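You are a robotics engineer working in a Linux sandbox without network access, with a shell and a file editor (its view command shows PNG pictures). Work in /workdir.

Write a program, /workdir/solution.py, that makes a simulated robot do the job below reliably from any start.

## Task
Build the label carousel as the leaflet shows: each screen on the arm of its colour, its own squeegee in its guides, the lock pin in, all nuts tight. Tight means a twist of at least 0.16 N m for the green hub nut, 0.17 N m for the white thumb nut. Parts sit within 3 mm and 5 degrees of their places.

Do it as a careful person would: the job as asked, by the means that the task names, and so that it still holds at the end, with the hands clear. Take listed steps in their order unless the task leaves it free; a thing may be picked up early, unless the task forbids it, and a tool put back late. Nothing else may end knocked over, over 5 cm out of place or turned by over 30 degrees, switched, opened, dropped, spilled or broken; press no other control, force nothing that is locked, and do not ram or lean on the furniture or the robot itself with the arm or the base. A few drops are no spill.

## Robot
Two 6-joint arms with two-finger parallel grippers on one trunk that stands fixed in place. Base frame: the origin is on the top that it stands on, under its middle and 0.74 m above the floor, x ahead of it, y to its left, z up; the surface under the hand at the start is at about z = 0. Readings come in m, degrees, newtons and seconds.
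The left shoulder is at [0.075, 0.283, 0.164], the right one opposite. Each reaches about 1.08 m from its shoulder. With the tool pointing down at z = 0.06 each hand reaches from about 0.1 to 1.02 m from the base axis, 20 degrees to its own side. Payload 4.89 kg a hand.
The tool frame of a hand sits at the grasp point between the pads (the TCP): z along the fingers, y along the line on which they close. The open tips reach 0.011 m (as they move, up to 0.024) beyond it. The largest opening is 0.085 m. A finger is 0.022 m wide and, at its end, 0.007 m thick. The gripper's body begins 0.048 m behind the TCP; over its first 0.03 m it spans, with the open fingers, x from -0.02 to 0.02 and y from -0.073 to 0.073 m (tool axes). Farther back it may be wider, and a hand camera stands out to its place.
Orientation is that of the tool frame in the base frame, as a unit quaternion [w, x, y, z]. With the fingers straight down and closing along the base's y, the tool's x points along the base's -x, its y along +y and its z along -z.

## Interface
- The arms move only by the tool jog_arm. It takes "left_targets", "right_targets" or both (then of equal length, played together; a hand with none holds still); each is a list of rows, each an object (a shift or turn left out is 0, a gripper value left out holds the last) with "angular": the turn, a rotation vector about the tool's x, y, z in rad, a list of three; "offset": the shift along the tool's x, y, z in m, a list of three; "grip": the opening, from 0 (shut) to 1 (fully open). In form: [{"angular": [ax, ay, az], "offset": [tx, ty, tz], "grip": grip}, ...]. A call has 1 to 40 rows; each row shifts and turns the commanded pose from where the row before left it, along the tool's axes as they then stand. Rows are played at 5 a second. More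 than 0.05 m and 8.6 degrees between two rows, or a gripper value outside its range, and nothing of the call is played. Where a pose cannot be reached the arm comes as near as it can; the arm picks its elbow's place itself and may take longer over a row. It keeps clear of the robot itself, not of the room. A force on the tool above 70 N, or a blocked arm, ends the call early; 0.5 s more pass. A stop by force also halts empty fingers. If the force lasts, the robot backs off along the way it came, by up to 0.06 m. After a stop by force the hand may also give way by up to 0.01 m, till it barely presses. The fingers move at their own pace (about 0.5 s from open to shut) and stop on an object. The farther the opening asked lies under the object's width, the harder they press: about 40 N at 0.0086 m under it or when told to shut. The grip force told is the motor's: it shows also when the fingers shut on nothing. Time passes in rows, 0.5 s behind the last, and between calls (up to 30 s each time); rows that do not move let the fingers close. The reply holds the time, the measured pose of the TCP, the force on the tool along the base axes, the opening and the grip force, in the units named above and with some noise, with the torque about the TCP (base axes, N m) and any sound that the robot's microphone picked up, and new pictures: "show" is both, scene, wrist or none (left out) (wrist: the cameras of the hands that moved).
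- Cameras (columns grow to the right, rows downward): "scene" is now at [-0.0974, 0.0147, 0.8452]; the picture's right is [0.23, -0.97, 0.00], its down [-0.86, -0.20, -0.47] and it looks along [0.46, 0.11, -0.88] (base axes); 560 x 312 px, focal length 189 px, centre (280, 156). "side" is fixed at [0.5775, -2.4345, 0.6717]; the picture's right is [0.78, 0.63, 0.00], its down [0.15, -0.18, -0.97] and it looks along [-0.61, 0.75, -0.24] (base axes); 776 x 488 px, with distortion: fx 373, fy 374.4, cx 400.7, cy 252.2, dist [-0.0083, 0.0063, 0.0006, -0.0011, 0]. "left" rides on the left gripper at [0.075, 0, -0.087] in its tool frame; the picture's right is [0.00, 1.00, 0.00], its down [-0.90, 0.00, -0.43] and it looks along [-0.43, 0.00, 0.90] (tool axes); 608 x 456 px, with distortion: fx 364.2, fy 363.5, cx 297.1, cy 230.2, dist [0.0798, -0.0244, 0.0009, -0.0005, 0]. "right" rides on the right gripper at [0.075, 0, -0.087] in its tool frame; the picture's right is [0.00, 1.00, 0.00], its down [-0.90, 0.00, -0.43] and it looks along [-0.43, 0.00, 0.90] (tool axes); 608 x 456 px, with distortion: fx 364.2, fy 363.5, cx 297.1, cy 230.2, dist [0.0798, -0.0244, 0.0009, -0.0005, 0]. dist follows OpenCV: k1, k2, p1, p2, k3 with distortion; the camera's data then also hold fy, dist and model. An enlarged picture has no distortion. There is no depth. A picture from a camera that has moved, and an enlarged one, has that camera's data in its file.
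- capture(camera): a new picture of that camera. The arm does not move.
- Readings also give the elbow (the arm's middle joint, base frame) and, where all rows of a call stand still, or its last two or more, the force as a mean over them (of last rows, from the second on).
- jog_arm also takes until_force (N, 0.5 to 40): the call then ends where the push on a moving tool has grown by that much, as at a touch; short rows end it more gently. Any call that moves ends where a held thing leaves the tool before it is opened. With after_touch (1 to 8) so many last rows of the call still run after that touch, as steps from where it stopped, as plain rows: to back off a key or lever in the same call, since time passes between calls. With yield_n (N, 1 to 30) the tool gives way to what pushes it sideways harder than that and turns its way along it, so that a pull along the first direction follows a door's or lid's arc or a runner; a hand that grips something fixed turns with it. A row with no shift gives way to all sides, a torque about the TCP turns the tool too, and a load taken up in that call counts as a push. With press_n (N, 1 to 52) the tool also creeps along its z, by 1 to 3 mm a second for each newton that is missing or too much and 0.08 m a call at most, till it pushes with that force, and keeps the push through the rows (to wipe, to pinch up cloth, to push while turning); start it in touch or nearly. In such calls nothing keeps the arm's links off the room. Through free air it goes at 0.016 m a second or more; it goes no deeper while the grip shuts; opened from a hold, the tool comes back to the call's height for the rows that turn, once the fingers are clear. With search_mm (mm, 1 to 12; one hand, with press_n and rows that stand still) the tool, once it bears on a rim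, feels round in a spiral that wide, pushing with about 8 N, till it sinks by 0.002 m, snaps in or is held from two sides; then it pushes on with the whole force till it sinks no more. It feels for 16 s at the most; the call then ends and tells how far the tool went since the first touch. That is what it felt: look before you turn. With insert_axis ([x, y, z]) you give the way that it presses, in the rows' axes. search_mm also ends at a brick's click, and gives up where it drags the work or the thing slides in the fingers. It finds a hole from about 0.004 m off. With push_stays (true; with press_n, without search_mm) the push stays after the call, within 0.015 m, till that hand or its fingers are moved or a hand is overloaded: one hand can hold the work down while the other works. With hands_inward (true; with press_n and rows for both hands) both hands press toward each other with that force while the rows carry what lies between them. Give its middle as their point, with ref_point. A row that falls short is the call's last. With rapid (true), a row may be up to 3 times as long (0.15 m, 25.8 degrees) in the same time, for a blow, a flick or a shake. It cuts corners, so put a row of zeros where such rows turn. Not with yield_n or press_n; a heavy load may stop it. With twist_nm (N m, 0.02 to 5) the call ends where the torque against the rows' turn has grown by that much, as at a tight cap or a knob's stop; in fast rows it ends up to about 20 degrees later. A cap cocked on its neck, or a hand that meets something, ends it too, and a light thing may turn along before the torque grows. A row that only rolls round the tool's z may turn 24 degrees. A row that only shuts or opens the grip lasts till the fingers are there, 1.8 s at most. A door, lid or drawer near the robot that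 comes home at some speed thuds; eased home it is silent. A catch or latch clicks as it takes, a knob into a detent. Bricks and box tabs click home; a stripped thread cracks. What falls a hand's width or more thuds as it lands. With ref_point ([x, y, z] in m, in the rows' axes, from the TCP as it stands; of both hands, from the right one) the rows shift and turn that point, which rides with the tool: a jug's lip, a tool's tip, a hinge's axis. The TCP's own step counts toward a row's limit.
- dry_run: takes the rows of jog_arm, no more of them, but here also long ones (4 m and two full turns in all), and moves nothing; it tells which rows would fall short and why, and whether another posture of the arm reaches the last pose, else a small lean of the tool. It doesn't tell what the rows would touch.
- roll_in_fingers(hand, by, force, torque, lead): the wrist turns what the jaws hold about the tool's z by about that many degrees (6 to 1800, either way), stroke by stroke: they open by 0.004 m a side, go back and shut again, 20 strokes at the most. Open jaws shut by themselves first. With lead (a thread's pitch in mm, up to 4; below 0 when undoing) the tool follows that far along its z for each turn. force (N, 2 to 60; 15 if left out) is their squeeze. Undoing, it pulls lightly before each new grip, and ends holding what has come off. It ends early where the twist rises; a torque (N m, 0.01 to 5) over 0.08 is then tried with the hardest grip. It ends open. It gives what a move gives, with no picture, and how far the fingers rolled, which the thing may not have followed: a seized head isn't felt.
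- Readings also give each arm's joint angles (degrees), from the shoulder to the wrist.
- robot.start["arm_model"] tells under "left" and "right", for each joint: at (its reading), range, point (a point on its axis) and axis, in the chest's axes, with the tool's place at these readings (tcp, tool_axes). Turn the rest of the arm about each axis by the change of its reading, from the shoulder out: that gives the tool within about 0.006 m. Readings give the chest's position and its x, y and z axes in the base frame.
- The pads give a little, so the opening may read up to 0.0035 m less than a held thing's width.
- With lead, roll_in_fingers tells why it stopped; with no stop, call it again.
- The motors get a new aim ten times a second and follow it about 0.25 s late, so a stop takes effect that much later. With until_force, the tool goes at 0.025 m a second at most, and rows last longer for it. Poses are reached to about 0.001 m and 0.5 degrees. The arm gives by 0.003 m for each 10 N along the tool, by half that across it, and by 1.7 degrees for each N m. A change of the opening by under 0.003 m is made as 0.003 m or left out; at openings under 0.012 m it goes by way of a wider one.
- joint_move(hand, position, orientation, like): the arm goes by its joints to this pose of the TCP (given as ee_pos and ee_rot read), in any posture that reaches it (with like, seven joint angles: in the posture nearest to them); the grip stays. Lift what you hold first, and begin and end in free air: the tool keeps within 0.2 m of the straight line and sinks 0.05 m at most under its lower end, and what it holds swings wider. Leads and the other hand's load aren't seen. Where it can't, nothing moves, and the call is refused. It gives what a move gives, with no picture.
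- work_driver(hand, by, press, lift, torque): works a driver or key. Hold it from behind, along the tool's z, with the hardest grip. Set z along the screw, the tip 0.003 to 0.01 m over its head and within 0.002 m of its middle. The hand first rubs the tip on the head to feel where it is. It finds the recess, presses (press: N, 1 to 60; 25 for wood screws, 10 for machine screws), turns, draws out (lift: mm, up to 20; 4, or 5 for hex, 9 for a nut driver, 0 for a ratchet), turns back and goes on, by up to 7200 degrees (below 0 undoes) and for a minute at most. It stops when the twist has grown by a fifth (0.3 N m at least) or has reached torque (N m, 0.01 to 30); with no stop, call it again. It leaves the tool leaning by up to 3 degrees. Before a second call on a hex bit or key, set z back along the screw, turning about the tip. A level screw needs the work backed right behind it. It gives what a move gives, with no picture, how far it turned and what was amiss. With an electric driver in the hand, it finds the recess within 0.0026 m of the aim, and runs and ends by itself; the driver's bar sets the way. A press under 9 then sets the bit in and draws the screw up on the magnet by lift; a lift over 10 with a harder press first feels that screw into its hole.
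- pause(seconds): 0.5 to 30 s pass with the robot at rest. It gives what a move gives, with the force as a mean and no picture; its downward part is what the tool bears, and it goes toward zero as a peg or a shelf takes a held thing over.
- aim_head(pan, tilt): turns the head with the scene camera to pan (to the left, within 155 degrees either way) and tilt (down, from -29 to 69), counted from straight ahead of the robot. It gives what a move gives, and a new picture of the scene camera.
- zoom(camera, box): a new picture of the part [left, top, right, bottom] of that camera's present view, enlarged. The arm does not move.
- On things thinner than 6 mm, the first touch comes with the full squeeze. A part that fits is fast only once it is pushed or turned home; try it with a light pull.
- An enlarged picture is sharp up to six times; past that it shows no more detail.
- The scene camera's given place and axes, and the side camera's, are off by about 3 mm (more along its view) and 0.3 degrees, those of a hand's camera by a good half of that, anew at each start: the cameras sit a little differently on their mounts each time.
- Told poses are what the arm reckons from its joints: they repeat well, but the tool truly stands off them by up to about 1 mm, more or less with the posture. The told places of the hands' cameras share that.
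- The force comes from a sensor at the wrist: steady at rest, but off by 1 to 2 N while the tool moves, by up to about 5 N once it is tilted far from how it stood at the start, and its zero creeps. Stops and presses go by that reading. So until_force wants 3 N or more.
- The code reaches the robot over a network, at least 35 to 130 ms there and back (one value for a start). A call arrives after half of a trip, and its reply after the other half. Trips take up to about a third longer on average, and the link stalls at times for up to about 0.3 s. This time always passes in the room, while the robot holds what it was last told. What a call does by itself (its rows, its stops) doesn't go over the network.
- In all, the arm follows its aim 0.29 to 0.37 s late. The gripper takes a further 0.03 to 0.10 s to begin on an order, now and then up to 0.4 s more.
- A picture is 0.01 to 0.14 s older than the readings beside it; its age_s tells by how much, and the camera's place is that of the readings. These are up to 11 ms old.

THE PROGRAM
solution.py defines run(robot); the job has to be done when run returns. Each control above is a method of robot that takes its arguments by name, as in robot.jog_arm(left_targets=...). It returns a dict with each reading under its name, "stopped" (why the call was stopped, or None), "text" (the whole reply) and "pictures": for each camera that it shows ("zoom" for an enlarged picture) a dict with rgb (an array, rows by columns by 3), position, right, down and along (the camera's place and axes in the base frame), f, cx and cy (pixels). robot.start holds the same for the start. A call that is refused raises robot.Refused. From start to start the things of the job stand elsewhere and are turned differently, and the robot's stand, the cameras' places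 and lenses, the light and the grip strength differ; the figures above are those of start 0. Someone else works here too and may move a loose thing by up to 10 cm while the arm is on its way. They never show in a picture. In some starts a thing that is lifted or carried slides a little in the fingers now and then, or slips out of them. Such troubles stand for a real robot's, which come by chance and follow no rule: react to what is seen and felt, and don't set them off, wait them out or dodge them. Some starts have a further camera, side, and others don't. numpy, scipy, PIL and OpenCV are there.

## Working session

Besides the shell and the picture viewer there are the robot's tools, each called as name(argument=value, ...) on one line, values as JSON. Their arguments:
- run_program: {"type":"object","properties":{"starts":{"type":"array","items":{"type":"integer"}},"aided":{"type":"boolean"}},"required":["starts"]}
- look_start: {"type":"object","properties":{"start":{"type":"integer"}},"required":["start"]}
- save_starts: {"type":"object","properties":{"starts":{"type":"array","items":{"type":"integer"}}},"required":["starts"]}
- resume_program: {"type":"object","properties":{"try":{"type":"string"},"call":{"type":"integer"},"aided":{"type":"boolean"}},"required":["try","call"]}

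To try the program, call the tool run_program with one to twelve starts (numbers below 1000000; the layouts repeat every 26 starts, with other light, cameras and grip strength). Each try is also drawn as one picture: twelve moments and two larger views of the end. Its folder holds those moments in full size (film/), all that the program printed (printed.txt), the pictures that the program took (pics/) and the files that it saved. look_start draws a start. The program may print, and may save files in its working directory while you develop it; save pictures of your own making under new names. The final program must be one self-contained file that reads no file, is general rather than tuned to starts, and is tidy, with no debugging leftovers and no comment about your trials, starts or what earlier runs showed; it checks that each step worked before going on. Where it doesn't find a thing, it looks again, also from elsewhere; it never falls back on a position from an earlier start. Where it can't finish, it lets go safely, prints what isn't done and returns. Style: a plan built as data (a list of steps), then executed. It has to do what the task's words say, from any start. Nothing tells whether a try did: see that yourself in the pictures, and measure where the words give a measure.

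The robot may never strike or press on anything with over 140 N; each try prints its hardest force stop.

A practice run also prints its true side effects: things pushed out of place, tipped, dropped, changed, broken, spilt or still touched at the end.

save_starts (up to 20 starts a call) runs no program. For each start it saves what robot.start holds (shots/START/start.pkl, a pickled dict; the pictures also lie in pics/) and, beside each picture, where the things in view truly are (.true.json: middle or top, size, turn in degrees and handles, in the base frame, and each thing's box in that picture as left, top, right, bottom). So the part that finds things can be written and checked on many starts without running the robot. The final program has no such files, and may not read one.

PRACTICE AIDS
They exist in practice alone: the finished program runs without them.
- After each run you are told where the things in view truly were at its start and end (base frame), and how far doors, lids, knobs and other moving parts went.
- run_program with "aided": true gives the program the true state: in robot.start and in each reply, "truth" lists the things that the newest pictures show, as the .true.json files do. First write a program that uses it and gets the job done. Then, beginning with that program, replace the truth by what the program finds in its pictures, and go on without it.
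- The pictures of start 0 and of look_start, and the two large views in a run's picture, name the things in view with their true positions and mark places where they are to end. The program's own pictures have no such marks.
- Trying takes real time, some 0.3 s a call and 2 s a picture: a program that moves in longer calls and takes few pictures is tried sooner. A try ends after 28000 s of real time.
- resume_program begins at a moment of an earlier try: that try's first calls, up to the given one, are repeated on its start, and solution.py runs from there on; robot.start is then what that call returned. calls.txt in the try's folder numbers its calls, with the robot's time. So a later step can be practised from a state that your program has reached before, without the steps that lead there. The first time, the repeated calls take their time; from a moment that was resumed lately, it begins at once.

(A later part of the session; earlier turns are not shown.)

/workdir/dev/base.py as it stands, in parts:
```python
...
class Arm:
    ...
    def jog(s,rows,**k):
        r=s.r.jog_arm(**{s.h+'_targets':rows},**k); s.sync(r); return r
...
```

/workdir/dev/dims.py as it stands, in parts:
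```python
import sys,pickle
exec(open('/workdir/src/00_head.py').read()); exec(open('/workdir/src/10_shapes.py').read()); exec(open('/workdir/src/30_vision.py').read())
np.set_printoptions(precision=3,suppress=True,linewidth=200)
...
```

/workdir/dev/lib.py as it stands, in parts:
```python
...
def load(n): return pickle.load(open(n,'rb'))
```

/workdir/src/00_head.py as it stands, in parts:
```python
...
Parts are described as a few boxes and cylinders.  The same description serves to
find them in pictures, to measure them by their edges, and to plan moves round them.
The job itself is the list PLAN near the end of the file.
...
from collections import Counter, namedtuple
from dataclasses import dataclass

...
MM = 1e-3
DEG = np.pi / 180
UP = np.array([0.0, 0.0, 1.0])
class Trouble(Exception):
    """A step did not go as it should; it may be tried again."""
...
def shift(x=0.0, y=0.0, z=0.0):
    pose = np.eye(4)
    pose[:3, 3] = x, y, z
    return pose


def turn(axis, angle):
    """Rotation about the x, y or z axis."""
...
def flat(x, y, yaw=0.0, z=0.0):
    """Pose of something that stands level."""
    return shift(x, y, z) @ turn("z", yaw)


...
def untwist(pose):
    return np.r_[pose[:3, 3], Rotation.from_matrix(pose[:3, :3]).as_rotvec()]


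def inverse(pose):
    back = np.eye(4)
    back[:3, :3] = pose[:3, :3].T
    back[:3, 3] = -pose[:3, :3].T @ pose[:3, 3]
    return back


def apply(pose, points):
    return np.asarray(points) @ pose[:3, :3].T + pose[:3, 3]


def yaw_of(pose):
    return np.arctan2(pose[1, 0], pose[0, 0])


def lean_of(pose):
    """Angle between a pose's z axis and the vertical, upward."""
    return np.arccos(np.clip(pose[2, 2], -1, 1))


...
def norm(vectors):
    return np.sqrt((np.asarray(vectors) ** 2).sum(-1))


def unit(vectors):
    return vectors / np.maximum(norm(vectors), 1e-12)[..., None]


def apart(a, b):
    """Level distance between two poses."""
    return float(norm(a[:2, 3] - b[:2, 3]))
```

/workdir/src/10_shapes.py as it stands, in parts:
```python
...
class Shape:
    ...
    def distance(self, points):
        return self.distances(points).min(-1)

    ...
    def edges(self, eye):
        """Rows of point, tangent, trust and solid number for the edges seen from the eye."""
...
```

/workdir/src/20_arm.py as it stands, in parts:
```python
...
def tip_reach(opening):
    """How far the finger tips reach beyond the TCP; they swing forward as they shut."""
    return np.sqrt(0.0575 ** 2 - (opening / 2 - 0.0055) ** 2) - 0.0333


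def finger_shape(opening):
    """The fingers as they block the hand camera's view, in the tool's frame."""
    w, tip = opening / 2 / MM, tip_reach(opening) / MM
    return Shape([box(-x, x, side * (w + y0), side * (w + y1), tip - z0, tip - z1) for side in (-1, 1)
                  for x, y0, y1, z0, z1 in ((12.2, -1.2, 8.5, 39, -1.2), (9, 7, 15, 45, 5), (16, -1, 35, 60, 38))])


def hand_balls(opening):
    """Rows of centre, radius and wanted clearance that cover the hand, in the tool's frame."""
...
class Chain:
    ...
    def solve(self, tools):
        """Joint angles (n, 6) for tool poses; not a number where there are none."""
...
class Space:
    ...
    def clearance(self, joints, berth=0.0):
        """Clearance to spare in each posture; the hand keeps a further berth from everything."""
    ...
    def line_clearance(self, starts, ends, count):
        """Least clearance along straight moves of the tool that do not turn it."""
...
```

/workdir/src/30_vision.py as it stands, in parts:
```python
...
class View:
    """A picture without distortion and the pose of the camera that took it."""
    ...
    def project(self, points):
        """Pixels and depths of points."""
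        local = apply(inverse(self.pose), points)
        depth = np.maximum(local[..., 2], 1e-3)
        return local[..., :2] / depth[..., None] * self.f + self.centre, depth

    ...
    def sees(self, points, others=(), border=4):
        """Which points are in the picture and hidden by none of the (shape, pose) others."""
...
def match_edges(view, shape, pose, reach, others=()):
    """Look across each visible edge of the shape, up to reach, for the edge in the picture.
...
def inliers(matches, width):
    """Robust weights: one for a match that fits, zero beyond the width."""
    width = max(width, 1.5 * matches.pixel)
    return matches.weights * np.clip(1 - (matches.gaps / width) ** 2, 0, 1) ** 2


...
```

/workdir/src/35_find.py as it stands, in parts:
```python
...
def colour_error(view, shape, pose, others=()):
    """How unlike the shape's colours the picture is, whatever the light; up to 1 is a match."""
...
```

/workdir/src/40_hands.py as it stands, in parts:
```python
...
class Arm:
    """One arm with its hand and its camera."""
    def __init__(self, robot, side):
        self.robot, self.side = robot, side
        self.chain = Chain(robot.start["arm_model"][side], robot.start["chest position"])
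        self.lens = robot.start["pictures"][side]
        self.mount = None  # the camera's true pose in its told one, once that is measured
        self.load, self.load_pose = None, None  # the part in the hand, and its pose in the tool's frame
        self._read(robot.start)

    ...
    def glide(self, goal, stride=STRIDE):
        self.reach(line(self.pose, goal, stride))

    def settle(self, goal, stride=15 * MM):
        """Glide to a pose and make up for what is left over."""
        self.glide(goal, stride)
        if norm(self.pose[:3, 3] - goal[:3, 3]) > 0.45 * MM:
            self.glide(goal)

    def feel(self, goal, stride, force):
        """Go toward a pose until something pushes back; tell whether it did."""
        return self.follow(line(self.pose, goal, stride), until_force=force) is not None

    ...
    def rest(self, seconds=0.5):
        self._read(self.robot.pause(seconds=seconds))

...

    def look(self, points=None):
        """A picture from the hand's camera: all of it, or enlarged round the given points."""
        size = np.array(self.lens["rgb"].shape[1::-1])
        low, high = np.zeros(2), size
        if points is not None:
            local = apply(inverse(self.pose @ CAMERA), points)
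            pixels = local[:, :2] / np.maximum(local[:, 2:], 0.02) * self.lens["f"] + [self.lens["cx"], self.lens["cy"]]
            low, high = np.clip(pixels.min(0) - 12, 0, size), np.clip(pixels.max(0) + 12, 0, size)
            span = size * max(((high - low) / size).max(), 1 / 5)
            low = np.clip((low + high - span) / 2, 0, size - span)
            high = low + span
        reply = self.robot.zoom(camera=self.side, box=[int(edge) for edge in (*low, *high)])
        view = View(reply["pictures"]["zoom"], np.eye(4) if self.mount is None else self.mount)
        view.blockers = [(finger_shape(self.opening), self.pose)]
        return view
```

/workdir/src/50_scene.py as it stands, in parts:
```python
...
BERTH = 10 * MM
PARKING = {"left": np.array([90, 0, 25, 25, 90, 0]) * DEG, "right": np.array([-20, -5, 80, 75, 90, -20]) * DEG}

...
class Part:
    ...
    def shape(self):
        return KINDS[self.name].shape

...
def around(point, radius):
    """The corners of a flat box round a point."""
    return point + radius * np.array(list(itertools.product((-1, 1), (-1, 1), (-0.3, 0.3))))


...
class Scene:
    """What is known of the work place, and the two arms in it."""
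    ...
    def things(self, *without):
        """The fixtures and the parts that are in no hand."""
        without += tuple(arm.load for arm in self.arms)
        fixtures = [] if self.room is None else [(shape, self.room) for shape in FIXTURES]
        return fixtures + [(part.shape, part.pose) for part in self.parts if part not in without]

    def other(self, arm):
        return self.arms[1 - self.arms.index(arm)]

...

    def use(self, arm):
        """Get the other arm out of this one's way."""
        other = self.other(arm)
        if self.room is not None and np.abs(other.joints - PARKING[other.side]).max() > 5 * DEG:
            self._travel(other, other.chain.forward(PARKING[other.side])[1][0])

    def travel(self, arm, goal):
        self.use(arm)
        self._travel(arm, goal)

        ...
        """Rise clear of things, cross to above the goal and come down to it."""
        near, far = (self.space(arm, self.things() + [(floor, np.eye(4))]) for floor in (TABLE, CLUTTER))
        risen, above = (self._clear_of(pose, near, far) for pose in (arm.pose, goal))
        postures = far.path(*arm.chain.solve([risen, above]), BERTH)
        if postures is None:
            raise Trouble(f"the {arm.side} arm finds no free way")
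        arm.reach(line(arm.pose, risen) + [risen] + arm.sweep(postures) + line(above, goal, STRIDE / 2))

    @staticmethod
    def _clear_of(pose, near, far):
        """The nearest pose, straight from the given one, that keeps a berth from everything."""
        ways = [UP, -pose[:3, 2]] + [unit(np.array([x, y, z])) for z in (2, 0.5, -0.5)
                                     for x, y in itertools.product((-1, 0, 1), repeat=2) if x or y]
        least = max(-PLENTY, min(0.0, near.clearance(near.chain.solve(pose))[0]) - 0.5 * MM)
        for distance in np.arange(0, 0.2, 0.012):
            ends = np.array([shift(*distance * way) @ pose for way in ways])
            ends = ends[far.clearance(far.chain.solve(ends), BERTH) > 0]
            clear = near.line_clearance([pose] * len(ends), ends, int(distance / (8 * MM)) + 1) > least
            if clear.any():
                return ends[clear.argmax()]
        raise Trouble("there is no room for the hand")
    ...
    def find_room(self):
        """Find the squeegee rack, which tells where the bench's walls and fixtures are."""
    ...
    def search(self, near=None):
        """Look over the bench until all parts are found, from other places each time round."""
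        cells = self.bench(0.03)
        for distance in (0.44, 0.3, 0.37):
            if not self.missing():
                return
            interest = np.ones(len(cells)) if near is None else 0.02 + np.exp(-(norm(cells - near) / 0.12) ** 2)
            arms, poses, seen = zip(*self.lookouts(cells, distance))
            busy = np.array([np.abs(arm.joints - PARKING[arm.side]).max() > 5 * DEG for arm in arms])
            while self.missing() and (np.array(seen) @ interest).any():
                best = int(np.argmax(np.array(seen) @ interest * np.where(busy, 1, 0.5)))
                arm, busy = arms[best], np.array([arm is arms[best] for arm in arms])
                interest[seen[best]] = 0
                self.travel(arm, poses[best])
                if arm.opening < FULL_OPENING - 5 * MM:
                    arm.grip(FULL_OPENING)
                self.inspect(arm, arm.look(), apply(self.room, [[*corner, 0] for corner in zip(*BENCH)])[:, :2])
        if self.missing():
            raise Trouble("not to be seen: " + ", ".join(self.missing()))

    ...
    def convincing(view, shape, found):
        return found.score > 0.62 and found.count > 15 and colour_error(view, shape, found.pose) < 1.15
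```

```bash
cd /workdir && python3 - <<'E'
def sub(f,a,b):
    s=open(f).read(); assert s.count(a)==1,(f,a,s.count(a)); open(f,'w').write(s.replace(a,b))
sub('src/50_scene.py','np.array([90, 0, 25, 25, 90, 0])','np.array([80, -3, 24, 21, 90, 0])')
sub('src/00_head.py','''def apart(a, b):''','''def raised(pose, height):
    return shift(z=height) @ pose


def apart(a, b):''')
sub('src/40_hands.py','''    def look(self, points=None):''','''    def foresee(self, pose):
        """A view without a picture, as the camera would have it with the tool at this pose."""
        view = copy(self.blank)
        view.pose, view.blockers = pose @ CAMERA, [(finger_shape(self.opening), pose)]
        if self.load:
            view.blockers.append((self.load.shape, pose @ self.load_pose))
        return view

    def look(self, points=None):''')
sub('src/40_hands.py','''        self.lens = robot.start["pictures"][side]
''','''        self.blank = View(robot.start["pictures"][side])
''')
sub('src/40_hands.py','''        size = np.array(self.lens["rgb"].shape[1::-1])
        low, high = np.zeros(2), size
        if points is not None:
            local = apply(inverse(self.pose @ CAMERA), points)
            pixels = local[:, :2] / np.maximum(local[:, 2:], 0.02) * self.lens["f"] + [self.lens["cx"], self.lens["cy"]]
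''','''        size = self.blank.size
        low, high = np.zeros(2), size
        if points is not None:
            pixels = self.foresee(self.pose).project(points)[0]
''')
sub('src/00_head.py','from dataclasses','from copy import copy\nfrom dataclasses')
E
cat > src/60_ways.py <<'E'
# ---------------------------------------------------------------- choosing how to take and set down a part

ABOVE = 0.07  # the hand comes straight down on a part from this height, and leaves the same way
GAP = 5 * MM  # between an opened finger and the part

Grasp = namedtuple("Grasp", "tool width cost")  # the tool's pose is in the part's frame
Way = namedtuple("Way", "cost arm part grasp start goal")  # start and goal are poses of the part


def turns(symmetry):
    """The turns about z that leave a thing looking the same."""
    count = symmetry or 24
    return [turn("z", 2 * np.pi * k / count) for k in range(count)]


def grasps(shape, rest):
    """The ways to put the pads on a resting part.  They close level, and the hand may lean across that."""
    for grip in rest.grips:
        width = grip.width * MM
        headings = range(0, 360, 15) if grip.heading is None else [grip.heading, grip.heading + 180][:2 if rest.symmetry == 1 else 1]
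        for heading, lean in itertools.product(headings, sorted({*grip.leans, *(-lean for lean in grip.leans)})):
            side = 11 * MM if lean >= 0 else -11 * MM  # the lower corner of the tips
            corner = flat(grip.x * MM, grip.y * MM, heading * DEG, grip.floor * MM) @ shift(side * (1 - abs(lean) / 45))
            tool = inverse(rest.pose) @ corner @ POINTING_DOWN @ turn("y", lean * DEG) @ shift(side, 0, -tip_reach(width))
            balls = hand_balls(width + 2 * GAP)
            if (shape.distance(apply(tool, balls[:, :3])) > balls[:, 3] + balls[:, 4]).all():
                yield Grasp(tool, width, grip.cost)


class Planner(Scene):
    """Chooses the arm and the grasp for a part, and a place to lay it down in between."""

    def costs(self, arm, tools, opening, obstacles):
        """How awkward it is to come down to each tool pose; infinite where the hand cannot."""
        costs = np.full(len(tools), np.inf)
        tops = shift(z=ABOVE) @ tools
        free = self.space(arm, obstacles + [(TABLE, np.eye(4))], opening).line_clearance(tools, tops, 4) > 0
        if free.any():
            postures, space = arm.chain.solve(tools[free]), self.space(arm, [], opening)
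            room = np.minimum(space.clearance(postures), space.clearance(arm.chain.solve(tops[free])))
            margin = np.minimum(postures - arm.chain.low, arm.chain.high - postures).min(1)
            lean = np.arccos(np.clip(-tools[free, 2, 2], -1, 1))
            costs[free] = (np.clip(1 - room / 0.03, 0, 1) ** 2 + 0.5 * np.clip(1 - margin / (25 * DEG), 0, 1) ** 2
                           + (lean / (50 * DEG)) ** 2 + 0.03 * postures[:, 5] ** 2)
        return costs

    def table(self, arm, options, poses, obstacles):
        """Costs for each grasp (rows) of a part at each pose (columns)."""
        costs = np.full((len(options), len(poses)), np.inf)
        for width in {grasp.width for grasp in options}:
            rows = [row for row, grasp in enumerate(options) if grasp.width == width]
            tools = np.array([pose @ options[row].tool for row in rows for pose in poses])
            costs[rows] = self.costs(arm, tools, width + 2 * GAP, obstacles).reshape(len(rows), -1)
        return costs

    def ways(self, part, goals, short=0.0, upright=False, ghosts=()):
        """For each arm and grasp, the best way to take a part and set it down, so short of one of the goals."""
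        level, obstacles = part.pose @ inverse(part.rest.pose), self.things(part) + list(ghosts)
        starts = [level @ spin @ part.rest.pose for spin in turns(part.rest.symmetry)]
        options = [g for g in grasps(part.shape, part.rest) if not upright or g.tool[2, 2] < -0.999]
        found = []
        for arm in self.arms:
            taking = self.table(arm, options, starts, obstacles)
            possible = np.flatnonzero(np.isfinite(taking).any(1))
            setting = self.table(arm, [options[row] for row in possible], [raised(g, short) for g in goals], obstacles)
            for row, costs in zip(possible, setting):
                cost = taking[row].min() + costs.min() + options[row].cost + 0.2 * self.parked(arm)
                if np.isfinite(cost):
                    found.append(Way(cost, arm, part, options[row], starts[taking[row].argmin()], goals[costs.argmin()]))
        return sorted(found, key=lambda way: way.cost)


E
cat > src/70_job.py <<'E'
# ---------------------------------------------------------------- taking parts and putting them on

HOVER = 12 * MM  # a part waits this far above the first thing that it can touch
SEATED = np.array([3 * MM, 3 * MM, 0.5 * MM, 0.4 * DEG, 0.4 * DEG, 3 * DEG])
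IN_HAND = np.array([2 * MM, 0.3 * MM, 1 * MM, 0.4 * DEG, 2 * DEG, 1 * DEG])


class Job(Planner):
    """The skills that the plan's steps name."""

    def part(self, name):
        return next(part for part in self.parts if part.name == name)

    def target(self, step):
        """Where a step's part belongs, by what is known of the part that it goes on."""
        host = next((part for part in self.parts if part.name == step.host and part.step), self.part("base"))
        pose = host.pose @ (inverse(host.step.seat) if host.step else np.eye(4)) @ step.seat
        return flat(pose[0, 3], pose[1, 3], yaw_of(pose), step.seat[2, 3])

    def goals(self, step):
        return [self.target(step) @ spin for spin in turns(KINDS[step.part].symmetry)]

    def remeasure(self, arm, part):
        """Look closely at a loose part; forget it if it is not there."""
        view = arm.look(apply(part.pose, part.shape.corners * 1.3))
        found = fit([view], part.shape, part.pose, 3 * MM, others=self.things(part))
        if not self.convincing(view, part.shape, found):
            self.parts.remove(part)
            raise Trouble(f"the {part.name} is not where it was")
        part.pose = found.pose

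    def take(self, way):
        arm, part, grasp = way.arm, way.part, way.grasp
        within = inverse(part.pose) @ way.start
        self.use(arm)
        arm.grip(grasp.width + 2 * GAP)
        self.travel(arm, raised(way.start @ grasp.tool, ABOVE))
        self.remeasure(arm, part)
        part.pose = part.pose @ within
        tool = part.pose @ grasp.tool
        arm.glide(raised(tool, 30 * MM))
        if arm.feel(tool, 5 * MM, 6):
            arm.glide(raised(tool, ABOVE))
            raise Trouble(f"the fingers met something on the way to the {part.name}")
        arm.settle(tool)
        arm.grip(grasp.width - 10 * MM)
        arm.load, arm.load_pose = part, inverse(arm.pose) @ part.pose
        self.check_hold(arm, grasp)
        arm.glide(raised(arm.pose, ABOVE), 15 * MM)
        self.check_hold(arm, grasp)

    def check_hold(self, arm, grasp):
        if not -4 * MM < arm.opening - grasp.width < 2 * MM:
            part, arm.load = arm.load, None
            self.parts.remove(part)
            raise Trouble(f"the {part.name} is not in the fingers")

    def outlook(self, arm, hover, host, seat):
        """A pose near the hovering one from which the camera sees the host past the load."""
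        back = -unit(hover[:3, 0] * [1, 1, 0])
        poses = [shift(*along * back + across * hover[:3, 1] + up * UP) @ hover for along, across, up in (
            (0, 0, 0), (0.04, 0, 0.01), (0.08, 0, 0.02), (0.12, 0, 0.03), (0.04, 0.07, 0.02), (0.04, -0.07, 0.02),
            (-0.04, 0, 0.03), (0, 0.11, 0.03), (0, -0.11, 0.03))]
        free = self.space(arm, self.things()).line_clearance([hover] * len(poses), poses, 6) > 0
        merits = []
        for pose in poses:
            view = arm.foresee(pose)
            rows = host.shape.edges(apply(inverse(host.pose), view.eye))
            points = apply(host.pose, rows[:, :3])
            near = rows[:, 6] / (1 + (norm(points - seat) / 0.04) ** 2)
            merits.append(near @ view.sees(points, self.things(host)) / (1 + norm(pose[:3, 3] - hover[:3, 3]) / 0.25))
        return poses[int(np.argmax(np.where(free, merits, -1)))]

    def line_up(self, way, step):
        """Hover over the seat, measure the host and the load, and tell the tool's pose when the part is home."""
        arm, part, host = way.arm, way.part, self.part(step.host)
        spin = inverse(self.target(step)) @ way.goal
        hover = raised(way.goal @ inverse(arm.load_pose), step.entry + HOVER)
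        seat = apply(way.goal, part.shape.middle)
        outlook, views = self.outlook(arm, hover, host, seat), []
        self.travel(arm, outlook)
        if outlook is not hover and apart(outlook, hover) > MM:
            views.append(arm.look(around(seat, 0.06)))
            arm.glide(hover)
            views[0].blockers.append((part.shape, outlook @ arm.load_pose))
        self.check_hold(arm, way.grasp)
        views.append(arm.look(np.vstack([around(seat, 0.03), apply(arm.pose @ arm.load_pose, part.shape.corners)])))
        held = fit(views[-1:], part.shape, arm.pose @ arm.load_pose, 2.5 * MM, IN_HAND, arm.pose @ shift(z=15 * MM))
        self.note("held", held, untwist(held.pose @ inverse(arm.pose @ arm.load_pose)), arm, views[-1])
        arm.load_pose = inverse(arm.pose) @ held.pose
        views[-1].blockers.append((part.shape, held.pose))
        found = fit(views, host.shape, host.pose, 2.5 * MM, SEATED, shift(*seat), self.things(host))
        self.note("host", found, host, views)
        host.pose = found.pose
        return self.target(step) @ spin @ inverse(arm.load_pose)

    def lower(self, arm, home, step):
        arm.settle(raised(home, step.entry + 3 * MM))
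        touched = arm.feel(raised(home, step.short or -2 * MM), 2 * MM, 5)
        self.note("lower", touched, arm, home)
        return arm.pose[2, 3] - home[2, 3]

    def let_go(self, arm, width):
        arm.load.pose = arm.pose @ arm.load_pose
        arm.load = None
        arm.grip(width + 2 * GAP)
        arm.glide(raised(arm.pose, ABOVE), 20 * MM)

    def slide_on(self, step):
        way = min((way for part in self.parts if part.name == step.part and not part.step
                   for way in self.ways(part, self.goals(step), step.short)), key=lambda way: way.cost)
        self.note("way", way)
        self.take(way)
        home = self.line_up(way, step)
        self.lower(way.arm, home, step)
        self.let_go(way.arm, way.grasp.width)
        part = way.part
        view = way.arm.look(apply(part.pose, part.shape.corners * 1.3))
        found = fit([view], part.shape, raised(part.pose, step.seat[2, 3] - part.pose[2, 3]), 2 * MM, SEATED, others=self.things(part))
        self.note("placed", found, part, view, self.target(step))
        part.pose, part.step = found.pose, step

    def note(self, *a):
        pass


E
cat > src/90_plan.py <<'E'
# ---------------------------------------------------------------- the plan

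# The skill, the part, the part that it goes on, its seat in the base's frame, how far above the seat
# it first meets something, and how far above the seat it has to be let go for the fingers' sake.
Step = namedtuple("Step", "skill part host seat entry short", defaults=(0.0,))


def on_arm(colour, x, z):
    return turn("z", COLOURS.index(colour) * np.pi / 2) @ shift(x * MM, 0, z * MM)


PLAN = [
    Step(Job.slide_on, "bearing ring", "base", shift(z=46 * MM), 48.5 * MM),
    Step(Job.slide_on, "platen", "base", shift(128 * MM, 0, 46 * MM), 10 * MM),
    Step(Job.slide_on, "rotor", "base", shift(z=54 * MM), 40.5 * MM),
    Step(Job.slide_on, "collar", "rotor", shift(z=74 * MM), 20.5 * MM),
    Step(Job.slide_on, "lock pin", "rotor", shift(LOCK * MM, LOCK * MM, 62 * MM), 20 * MM, 6 * MM),
    Step(Job.slide_on, "hub nut", "rotor", shift(z=82 * MM), 12.5 * MM),
    *(Step(Job.slide_on, f"{colour} screen", "rotor", on_arm(colour, 0, 62), 26 * MM) for colour in COLOURS),
    *(Step(Job.slide_on, "thumb nut", f"{colour} screen", on_arm(colour, 60, 78), 10 * MM) for colour in COLOURS),
    *(Step(Job.slide_on, f"{colour} squeegee", f"{colour} screen", on_arm(colour, 160.5, 63), 27 * MM) for colour in COLOURS),
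]


def run(robot):
    job = Job(robot, Counter(["base"] + [step.part for step in PLAN]))
    job.find_room()
    for arm in job.arms:
        job.calibrate(arm)
    job.search()
    for step in PLAN:
        step.skill(job, step)
E
python3 - <<'E'
def sub(f,a,b):
    s=open(f).read(); assert s.count(a)==1,(f,a,s.count(a)); open(f,'w').write(s.replace(a,b))
sub('/workdir/src/50_scene.py','''    def use(self, arm):''','''    @staticmethod
    def parked(arm):
        return np.abs(arm.joints - PARKING[arm.side]).max() < 5 * DEG

    def use(self, arm):''')
sub('/workdir/src/50_scene.py','''np.abs(other.joints - PARKING[other.side]).max() > 5 * DEG:''','''not self.parked(other):''')
sub('/workdir/src/50_scene.py','''np.array([np.abs(arm.joints - PARKING[arm.side]).max() > 5 * DEG for arm in arms])''','''np.array([not self.parked(arm) for arm in arms])''')
E
cat > dev/build.py <<'E'
import glob,sys
src=''.join(open(f).read() for f in sorted(glob.glob('/workdir/src/*.py')))
for f in sys.argv[1:]: src+='\n\n'+open('/workdir/dev/'+f).read()
open('/workdir/solution.py','w').write(src); compile(src,'s','exec'); print(src.count('\n'),'lines')
E
cat > dev/log.py <<'E'
import pickle,time,traceback
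np.set_printoptions(precision=2,suppress=True,linewidth=220)
def P(p): return '(%.1f %.1f %.1f yaw %.1f lean %.1f)'%(*(p[:3,3]*1000),yaw_of(p)/DEG,min(lean_of(p),np.pi-lean_of(p))/DEG)
def six(p): return untwist(p)*[1e3,1e3,1e3,57.3,57.3,57.3]
class Spy:
    """counts calls, keeps truth"""
    def __init__(s,robot): s._r=robot; s.start=robot.start; s.n=0; s.truth={}; s.Refused=robot.Refused; s.last=None; s.t=0
    def __getattr__(s,name):
        f=getattr(s._r,name)
        def g(**k):
            r=f(**k); s.n+=1; s.last=r; s.t=r.get('t',s.t)
            for t in r.get('truth',[]) or []:
                if 'centre' in t: s.truth[t['name']]=t
            if r.get('stopped'): print('   [%d] %s stopped: %s'%(s.n,name,r['stopped']))
            return r
        return g
SPY=[None]; LOOKS=[0]
def log(*a): print('[%d t%.0f c%.0f]'%(SPY[0].n,SPY[0].t,time.process_time()),*a,flush=True)
_look=Arm.look
def look(self,points=None):
    v=_look(self,points); v.n=SPY[0].n
    p=dict(SPY[0].last['pictures']['zoom']); p['rgb']=None
    pickle.dump(dict(p=p,mount=self.mount,tool=self.pose,opening=self.opening,side=self.side,truth=SPY[0].last.get('truth'),load=self.load and (self.load.name,self.load_pose)),open('v%03d.pkl'%v.n,'wb'))
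    return v
Arm.look=look
def overlay(name,view,shape,pose,others=()):
    im=np.ascontiguousarray(view.rgb[...,::-1]); m=match_edges(view,shape,pose,MM,others)
    if m:
        for Q,w in zip(view.project(m.points)[0],inliers(m,max(0.8*MM,2*m.pixel))):
            cv2.circle(im,tuple(int(round(c*16)) for c in Q),16,(0,255,0) if w>0.4 else (0,0,255),-1,cv2.LINE_AA,4)
    cv2.imwrite('o%03d_%s.jpg'%(view.n,name.replace(' ','_')),im)
def note(self,what,*a):
    if what=='way':
        w=a[0]; log('WAY',w.part.name,w.arm.side,'cost %.2f'%w.cost,'pick',P(w.start@w.grasp.tool),'place',P(w.goal@w.grasp.tool))
    elif what=='held':
        f,_,arm,v=a; c=arm.pose@shift(z=0.015); log('  held score %.2f n %.0f'%(f.score,f.count),'change in tool',six(inverse(c)@f.pose@inverse(arm.pose@arm.load_pose)@c),'opening %.1f'%(arm.opening*1e3)); overlay('held',v,arm.load.shape,f.pose)
    elif what=='host':
        f,host,vs=a; log('  host',host.name,'score %.2f n %.0f'%(f.score,f.count),P(f.pose),'change',six(inverse(host.pose)@f.pose),len(vs),'views')
        for v in vs: overlay('host',v,host.shape,f.pose,self.things(host))
    elif what=='lower':
        t,arm,home=a; log('  lower touched',t,'off',(arm.pose[:3,3]-home[:3,3])*1e3,'F',arm.force,'M',arm.moment)
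    elif what=='placed':
        f,part,v,tg=a; log('  placed',part.name,'score %.2f n %.0f'%(f.score,f.count),P(f.pose),'target',P(tg)); overlay('placed',v,part.shape,f.pose,self.things(part))
    else: log(what,*a)
Job.note=note
_conv=Scene.convincing
def conv(view,shape,found):
    ok=_conv(view,shape,found); name=[k for k in KINDS if KINDS[k].shape is shape][0]
    log('  check',name,P(found.pose),'score %.2f n %.0f col %.2f'%(found.score,found.count,colour_error(view,shape,found.pose)),'OK' if ok else 'no','pic',view.n)
    overlay(name,view,shape,found.pose); return ok
Scene.convincing=staticmethod(conv)
_cal=calibrate
def calibrate(views,shape,pose):
    m,f=_cal(views,shape,pose); log('mount',six(m),'rack',P(f.pose),'score %.2f'%f.score,len(views)); return m,f
def save_state(job,tag):
    pickle.dump(dict(room=job.room,parts=[(p.name,p.pose,p.rest and [r is p.rest for r in KINDS[p.name].rests].index(True),p.step and [s is p.step for s in PLAN].index(True)) for p in job.parts],mounts=[a.mount for a in job.arms]),open('state_%s.pkl'%tag,'wb')); log('STATE',tag)
def load_state(job,f):
    s=pickle.load(open(f,'rb')); job.room=s['room']
    job.parts=[Part(n,p,None if r is None else KINDS[n].rests[r],None if k is None else PLAN[k]) for n,p,r,k in s['parts']]
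    for a,m in zip(job.arms,s['mounts']): a.mount=m
E
cat > dev/r1.py <<'E'
def run(robot):
    robot=SPY[0]=Spy(robot)
    job = Job(robot, Counter(["base"] + [step.part for step in PLAN]))
    try:
        job.find_room(); log('room',P(job.room))
        for arm in job.arms: job.calibrate(arm)
        job.search()
        for i,step in enumerate(PLAN[:5]):
            save_state(job,i)
            step.skill(job, step)
        save_state(job,5)
    except Exception: traceback.print_exc(); print(traceback.format_exc())
E
python3 dev/build.py log.py r1.py
```

```text
1409 lines
```

run_program(starts=[0], aided=true)

```text
start 0: the program ran to its end; ended at 242 s after 132 calls; force stops 0; side effects: none; picture: runs/008_start0/film.png
truly, at the start (base frame, m): carousel base middle [0.339, 0.26, 0.047], turned -90.0 degrees; white platen middle [0.379, 0.152, 0.006], turned -81.0 degrees; four-armed rotor middle [0.4, 0.498, 0.017], turned -90.0 degrees; white collar middle [0.621, -0.036, 0.004], turned 137.0 degrees; yellow screen middle [0.523, 0.124, 0.014], turned 3.0 degrees; small yellow squeegee middle [0.517, -0.019, 0.033], turned -90.0 degrees; red screen middle [0.27, 0.367, 0.014], turned 90.0 degrees; small red squeegee middle [0.449, -0.019, 0.033], turned -90.0 degrees; blue screen middle [0.528, 0.404, 0.014], turned 179.0 degrees; small blue squeegee middle [0.551, -0.019, 0.033], turned -90.0 degrees; black screen middle [0.275, 0.117, 0.014], turned 0.0 degrees; small black squeegee middle [0.483, -0.019, 0.033], turned -90.0 degrees; orange lock pin middle [0.556, 0.262, 0.007], turned 24.0 degrees; green hub nut middle [0.14, 0.128, 0.008], turned 28.0 degrees; white thumb nut middle [0.54, -0.114, 0.008], turned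 53.0 degrees; carousel leaflet middle [0.692, 0.26, 0.133], turned -90.0 degrees
truly, at the end (base frame, m): carousel base middle [0.339, 0.26, 0.047], turned -90.0 degrees; white platen middle [0.272, 0.26, 0.052], turned -90.0 degrees; four-armed rotor middle [0.4, 0.26, 0.071], turned -83.0 degrees; white collar middle [0.4, 0.26, 0.078], turned -159.0 degrees; yellow screen middle [0.523, 0.124, 0.014], turned 3.0 degrees; small yellow squeegee middle [0.517, -0.019, 0.033], turned -90.0 degrees; red screen middle [0.27, 0.367, 0.014], turned 90.0 degrees; small red squeegee middle [0.449, -0.019, 0.033], turned -90.0 degrees; blue screen middle [0.528, 0.404, 0.014], turned 179.0 degrees; small blue squeegee middle [0.551, -0.019, 0.033], turned -90.0 degrees; black screen middle [0.275, 0.117, 0.014], turned 0.0 degrees; small black squeegee middle [0.483, -0.019, 0.033], turned -90.0 degrees; orange lock pin middle [0.556, 0.262, 0.007], turned 24.0 degrees; green hub nut middle [0.14, 0.128, 0.008], turned 28.0 degrees; white thumb nut middle [0.54, -0.114, 0.008], turned 53.0 degrees; carousel leaflet middle [0.692, 0.26, 0.133], turned -90.0 degrees
truly, parts that move: light switch rocker turns from -7 (shut) to 7 (open) degrees: 7 at the start, 7 to 7 on the way, 7 at the end
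9 t180 c27]   check rotor (400.5 498.1 0.1 yaw 179.9 lean 0.0) score 0.89 n 600 col 0.56 OK pic 99
[109 t196 c28]   held score 0.87 n 473 change in tool [-0.72 -0.06 -0.15  0.03  0.05 -0.44] opening 23.1
[109 t196 c28]   host base score 0.84 n 306 (400.6 259.6 0.8 yaw 179.9 lean 0.2) change [ 0.29  0.64  0.63 -0.01  0.06  0.01] 2 views
   [112] jog_arm stopped: stopped in row 11 (left hand): the force on the tool changed by as much as was asked; the commanded pose now lies on the row's line, as far along as the tool got
[112 t202 c28]   lower touched True off [ 0.03  0.48 26.13] F [-0.9  0.2 -4. ] M [-0.07  0.1   0.03]
[115 t205 c29]   placed rotor score 0.36 n 238 (400.9 260.0 54.2 yaw -179.9 lean 0.3) target (400.5 259.7 54.0 yaw 179.9 lean 0.0)
[115 t205 c29] STATE 3
[115 t205 c31] WAY collar left cost 0.01 pick (622.2 -35.5 25.2 yaw 120.0 lean 0.0) place (400.8 260.1 99.2 yaw -179.9 lean 0.0)
[118 t216 c31]   check collar (621.7 -35.7 -0.0 yaw 0.0 lean 0.0) score 0.99 n 143 col 0.56 OK pic 118
[126 t232 c32]   held score 0.95 n 99 change in tool [ 0.05  0.21 -0.08 -0.01  0.05  0.01] opening 24.8
[126 t232 c32]   host rotor score 0.43 n 114 (400.9 260.0 54.4 yaw -177.4 lean 0.2) change [-0.06  0.04  0.17 -0.06 -0.04  2.47] 1 views
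   [129] jog_arm stopped: stopped in row 14 (left hand): the force on the tool changed by as much as was asked; the commanded pose now lies on the row's line, as far along as the tool got
[129 t239 c32]   lower touched True off [ 0.39 -0.04  0.87] F [ 0.7 -0.5  0.4] M [0.06 0.07 0.02]
[132 t242 c32]   placed collar score 0.97 n 133 (401.4 260.0 74.1 yaw 2.7 lean 0.2) target (400.9 260.0 74.0 yaw -177.4 lean 0.0)
[132 t242 c32] STATE 4
Traceback (most recent call last):
  File "solution.py", line 1407, in run
    step.skill(job, step)
    ~~~~~~~~~~^^^^^^^^^^^
  File "solution.py", line 1285, in slide_on
    way = min((way for part in self.parts if part.name == step.part and not part.step
ValueError: min() iterable argument is empty
Traceback (most recent call last):
  File "solution.py", line 1407, in run
    step.skill(job, step)
    ~~~~~~~~~~^^^^^^^^^^^
  File "solution.py", line 1285, in slide_on
    way = min((way for part in self.parts if part.name == step.part and not part.step
ValueError: min() iterable argument is empty
```

```bash
cd /workdir && cut -c1-220 runs/008_start0/printed.txt | head -70
```

```text
[2 t3 c1] room (499.1 -15.7 0.0 yaw 0.2 lean 0.0)
[13 t32 c3] mount [-1.88  0.8  -0.6   0.06 -0.2   0.07] rack (499.9 -19.1 -0.0 yaw 0.0 lean 0.1) score 0.88 5
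[25 t70 c5] mount [-0.28  0.95  1.77 -0.17 -0.12  0.17] rack (500.8 -18.9 0.0 yaw -0.1 lean 0.0) score 0.89 5
[28 t79 c8]   check base (401.0 260.1 -0.1 yaw 180.0 lean 0.0) score 0.82 n 329 col 0.36 OK pic 28
[29 t79 c9]   check rotor (401.4 498.3 0.0 yaw -180.0 lean 0.0) score 0.87 n 239 col 0.57 OK pic 29
[30 t79 c10]   check yellow screen (519.2 228.3 0.1 yaw -87.1 lean 0.1) score 0.93 n 454 col 0.25 OK pic 30
[31 t79 c10]   check red screen (166.1 367.4 -0.1 yaw -0.1 lean 0.1) score 0.95 n 513 col 0.42 OK pic 31
[32 t79 c11]   check blue screen (276.0 222.0 0.2 yaw -90.0 lean 0.0) score 0.93 n 456 col 1.41 no pic 32
[33 t79 c12]   check black screen (276.0 222.0 0.2 yaw -90.0 lean 0.0) score 0.93 n 458 col 0.70 OK pic 33
[34 t79 c12]   check platen (380.4 152.4 0.0 yaw 8.5 lean 0.0) score 0.99 n 275 col 0.53 OK pic 34
[35 t79 c13]   check hub nut (140.8 128.3 0.0 yaw -0.0 lean 0.0) score 0.94 n 161 col 1.28 no pic 35
[36 t79 c13]   check bearing ring (367.0 36.0 -0.0 yaw 0.0 lean 0.0) score 0.98 n 163 col 0.15 OK pic 36
[37 t79 c15]   check collar (440.9 58.6 -0.0 yaw 0.0 lean 0.0) score 0.36 n 52 col 0.41 no pic 37
[38 t79 c15]   check collar (182.6 195.4 0.0 yaw -0.0 lean 0.0) score 0.31 n 45 col 0.51 no pic 38
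[39 t79 c15]   check collar (121.2 -61.1 -0.0 yaw -0.0 lean 0.0) score 0.35 n 51 col 0.50 no pic 39
[40 t79 c15]   check collar (237.4 -205.2 0.0 yaw -0.0 lean 0.0) score 0.23 n 15 col 0.20 no pic 40
[41 t79 c15]   check collar (356.8 -177.1 -0.0 yaw -0.0 lean 0.0) score 0.00 n 0 col 0.65 no pic 41
[42 t79 c15]   check collar (355.7 -198.4 -0.0 yaw 0.0 lean 0.0) score 0.00 n 0 col 1.05 no pic 42
[43 t79 c16]   check collar (356.5 -137.7 -0.0 yaw -0.0 lean 0.0) score 0.00 n 0 col 0.43 no pic 43
[44 t79 c16]   check collar (355.7 -159.3 -0.0 yaw -0.0 lean 0.0) score 0.00 n 0 col 1.12 no pic 44
[45 t79 c16]   check collar (356.7 -98.3 -0.0 yaw -0.0 lean 0.0) score 0.00 n 0 col 0.73 no pic 45
[46 t79 c16]   check thumb nut (439.6 60.2 0.0 yaw -0.0 lean 0.0) score 0.96 n 130 col 0.60 OK pic 46
[47 t79 c16]   check thumb nut (122.3 -57.8 -0.0 yaw -0.0 lean 0.0) score 0.96 n 130 col 0.74 OK pic 47
[48 t79 c16]   check thumb nut (184.8 196.6 -0.0 yaw 0.0 lean 0.0) score 0.96 n 130 col 0.51 OK pic 48
[49 t79 c16]   check thumb nut (383.9 366.8 0.0 yaw -0.0 lean 0.0) score 0.68 n 4 col 1.46 no pic 49
[52 t96 c17]   check hub nut (440.9 60.7 -0.0 yaw -0.0 lean 0.0) score 0.40 n 68 col 1.70 no pic 52
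[53 t96 c19]   check lock pin (558.4 261.3 7.0 yaw 116.4 lean 90.0) score 0.76 n 72 col 0.30 OK pic 53
[54 t96 c19]   check collar (622.2 -35.5 0.0 yaw 0.0 lean 0.0) score 0.99 n 144 col 0.53 OK pic 54
[55 t96 c20]   check thumb nut (540.6 -113.3 -0.0 yaw -0.0 lean 0.0) score 0.96 n 127 col 0.59 OK pic 55
[58 t106 c21]   check blue screen (526.7 300.4 0.0 yaw 89.2 lean 0.0) score 0.96 n 502 col 0.57 OK pic 58
[61 t112 c21]   check hub nut (141.2 128.0 0.0 yaw -0.0 lean 0.0) score 0.93 n 160 col 0.26 OK pic 61
[61 t112 c21] STATE 0
[61 t112 c23] WAY bearing ring left cost 0.01 pick (367.0 36.0 24.7 yaw 150.0 lean 0.0) place (401.0 260.1 70.7 yaw 180.0 lean 0.0)
[64 t120 c24]   check bearing ring (366.8 36.2 -0.0 yaw 0.0 lean 0.0) score 0.98 n 163 col 0.24 OK pic 64
[71 t133 c24]   held score 1.00 n 127 change in tool [-0.25  0.2  -0.3  -0.01 -0.16 -0.01] opening 31.6
[71 t133 c24]   host base score 0.89 n 192 (400.9 260.4 0.1 yaw -180.0 lean 0.1) change [ 0.14 -0.38  0.2  -0.01 -0.06  0.04] 1 views
   [74] jog_arm stopped: stopped in row 28 (left hand): the force on the tool changed by as much as was asked; the commanded pose now lies on the row's line, as far along as the tool got
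[74 t142 c24]   lower touched True off [-0.25 -0.37  0.37] F [ 0.9 -0.5 -0.1] M [0.1  0.1  0.02]
[77 t145 c24]   placed bearing ring score 0.98 n 135 (400.4 260.2 46.0 yaw 0.3 lean 0.1) target (400.9 260.5 46.0 yaw -180.0 lean 0.0)
[77 t145 c24] STATE 1
[77 t145 c25] WAY platen left cost 0.21 pick (381.8 152.6 23.5 yaw -171.5 lean 12.0) place (274.3 260.4 69.5 yaw -180.0 lean 12.0)
[80 t150 c25]   check platen (379.9 152.7 0.1 yaw 8.4 lean 0.0) score 0.99 n 272 col 0.53 OK pic 80
[90 t165 c25]   held score 0.99 n 240 change in tool [-0.02  0.94 -0.02 -0.05 -0.17  0.09] opening 56.1
[90 t165 c26]   host base score 0.78 n 153 (400.9 260.2 0.1 yaw 179.9 lean 0.1) change [-0.03  0.19  0.08  0.11  0.12 -0.11] 2 views
   [93] jog_arm stopped: stopped in row 9 (left hand): the force on the tool changed by as much as was asked; the commanded pose now lies on the row's line, as far along as the tool got
[93 t170 c26]   lower touched True off [ 0.15 -0.08  0.53] F [-0.4 -0.4  0.9] M [ 0.04 -0.06  0.  ]
[96 t173 c26]   placed platen score 0.99 n 272 (273.1 260.3 46.3 yaw -0.3 lean 0.2) target (272.8 260.6 46.0 yaw 179.9 lean 0.0)
[96 t173 c26] STATE 2
[96 t173 c27] WAY rotor left cost 0.48 pick (400.8 496.1 35.1 yaw -105.0 lean 12.0) place (400.2 258.2 89.1 yaw -105.1 lean 12.0)
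[99 t180 c27]   check rotor (400.5 498.1 0.1 yaw 179.9 lean 0.0) score 0.89 n 600 col 0.56 OK pic 99
[109 t196 c28]   held score 0.87 n 473 change in tool [-0.72 -0.06 -0.15  0.03  0.05 -0.44] opening 23.1
[109 t196 c28]   host base score 0.84 n 306 (400.6 259.6 0.8 yaw 179.9 lean 0.2) change [ 0.29  0.64  0.63 -0.01  0.06  0.01] 2 views
   [112] jog_arm stopped: stopped in row 11 (left hand): the force on the tool changed by as much as was asked; the commanded pose now lies on the row's line, as far along as the tool got
[112 t202 c28]   lower touched True off [ 0.03  0.48 26.13] F [-0.9  0.2 -4. ] M [-0.07  0.1   0.03]
[115 t205 c29]   placed rotor score 0.36 n 238 (400.9 260.0 54.2 yaw -179.9 lean 0.3) target (400.5 259.7 54.0 yaw 179.9 lean 0.0)
[115 t205 c29] STATE 3
[115 t205 c31] WAY collar left cost 0.01 pick (622.2 -35.5 25.2 yaw 120.0 lean 0.0) place (400.8 260.1 99.2 yaw -179.9 lean 0.0)
[118 t216 c31]   check collar (621.7 -35.7 -0.0 yaw 0.0 lean 0.0) score 0.99 n 143 col 0.56 OK pic 118
[126 t232 c32]   held score 0.95 n 99 change in tool [ 0.05  0.21 -0.08 -0.01  0.05  0.01] opening 24.8
[126 t232 c32]   host rotor score 0.43 n 114 (400.9 260.0 54.4 yaw -177.4 lean 0.2) change [-0.06  0.04  0.17 -0.06 -0.04  2.47] 1 views
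   [129] jog_arm stopped: stopped in row 14 (left hand): the force on the tool changed by as much as was asked; the commanded pose now lies on the row's line, as far along as the tool got
[129 t239 c32]   lower touched True off [ 0.39 -0.04  0.87] F [ 0.7 -0.5  0.4] M [0.06 0.07 0.02]
[132 t242 c32]   placed collar score 0.97 n 133 (401.4 260.0 74.1 yaw 2.7 lean 0.2) target (400.9 260.0 74.0 yaw -177.4 lean 0.0)
[132 t242 c32] STATE 4
Traceback (most recent call last):
  File "solution.py", line 1407, in run
    step.skill(job, step)
    ~~~~~~~~~~^^^^^^^^^^^
  File "solution.py", line 1285, in slide_on
    way = min((way for part in self.parts if part.name == step.part and not part.step
```

View /workdir/runs/008_start0/film.png

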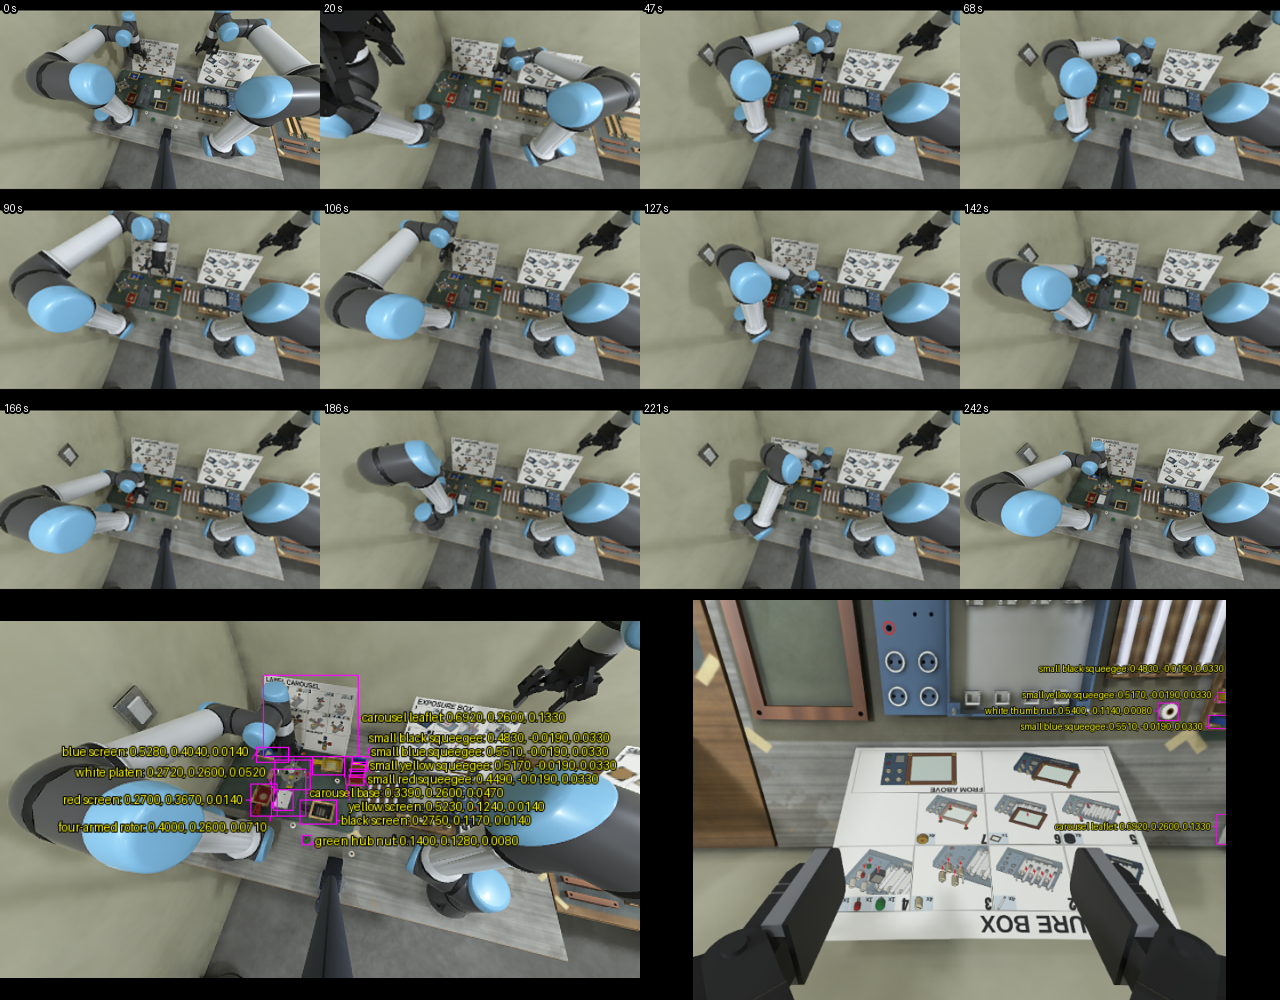

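```bash
cd /workdir && cat >> dev/log.py <<'E'
def resumed(robot,start,state=None):
    """job from a resumed moment"""
    s0=pickle.load(open('/workdir/shots/%d/start.pkl'%start,'rb')); s=dict(robot.start)
    s['arm_model']=s0['arm_model']; s['pictures']=s0['pictures']; s.setdefault('chest position',s0['chest position'])
    robot=SPY[0]=Spy(robot); robot.start=s
    if 'left_ee_pos' not in s: s.update({k:v for k,v in robot.pause(seconds=0.5).items() if k!='pictures'})
    job=Job(robot,Counter(["base"]+[step.part for step in PLAN]))
    if state: load_state(job,'/workdir/runs/'+state)
    return robot,job
def show(arm,what=''): log(what,P(arm.pose),'open %.1f'%(arm.opening*1e3),'F',arm.force,'M',np.round(arm.moment,3).tolist(),'q6 %.0f'%(arm.joints[5]/DEG))
def tail(r): print('      >',' | '.join(l for l in r['text'].splitlines() if not l.startswith(('left_','right_','chest','t:','head'))))
E
cat > dev/x.py <<'E'
def run(robot):
    robot,job=resumed(robot,0,'008_start0/state_2.pkl'); arm=job.arms[1]
    show(arm,'start'); arm.rest(1); show(arm,'rest')
    down=(arm.pose[:3,:3].T@-UP).tolist()
    for i in range(6):
        arm.jog([{}]*5,press_n=8,yield_n=2,insert_axis=down); show(arm,'press'); tail(robot.last)
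    arm.rest(1); show(arm,'rest')
    arm.grip(0.034); show(arm)
E
python3 dev/build.py log.py x.py; sed -n 105,116p runs/008_start0/calls.txt
```

```text
1416 lines
105 190.3 s jog_arm
106 194.1 s jog_arm
107 194.1 s zoom
108 195.9 s jog_arm
109 196.0 s zoom
110 198.1 s jog_arm
111 199.4 s jog_arm
112 202.3 s jog_arm
113 203.4 s jog_arm
114 205.4 s jog_arm
115 205.5 s zoom
116 209.7 s jog_arm
```

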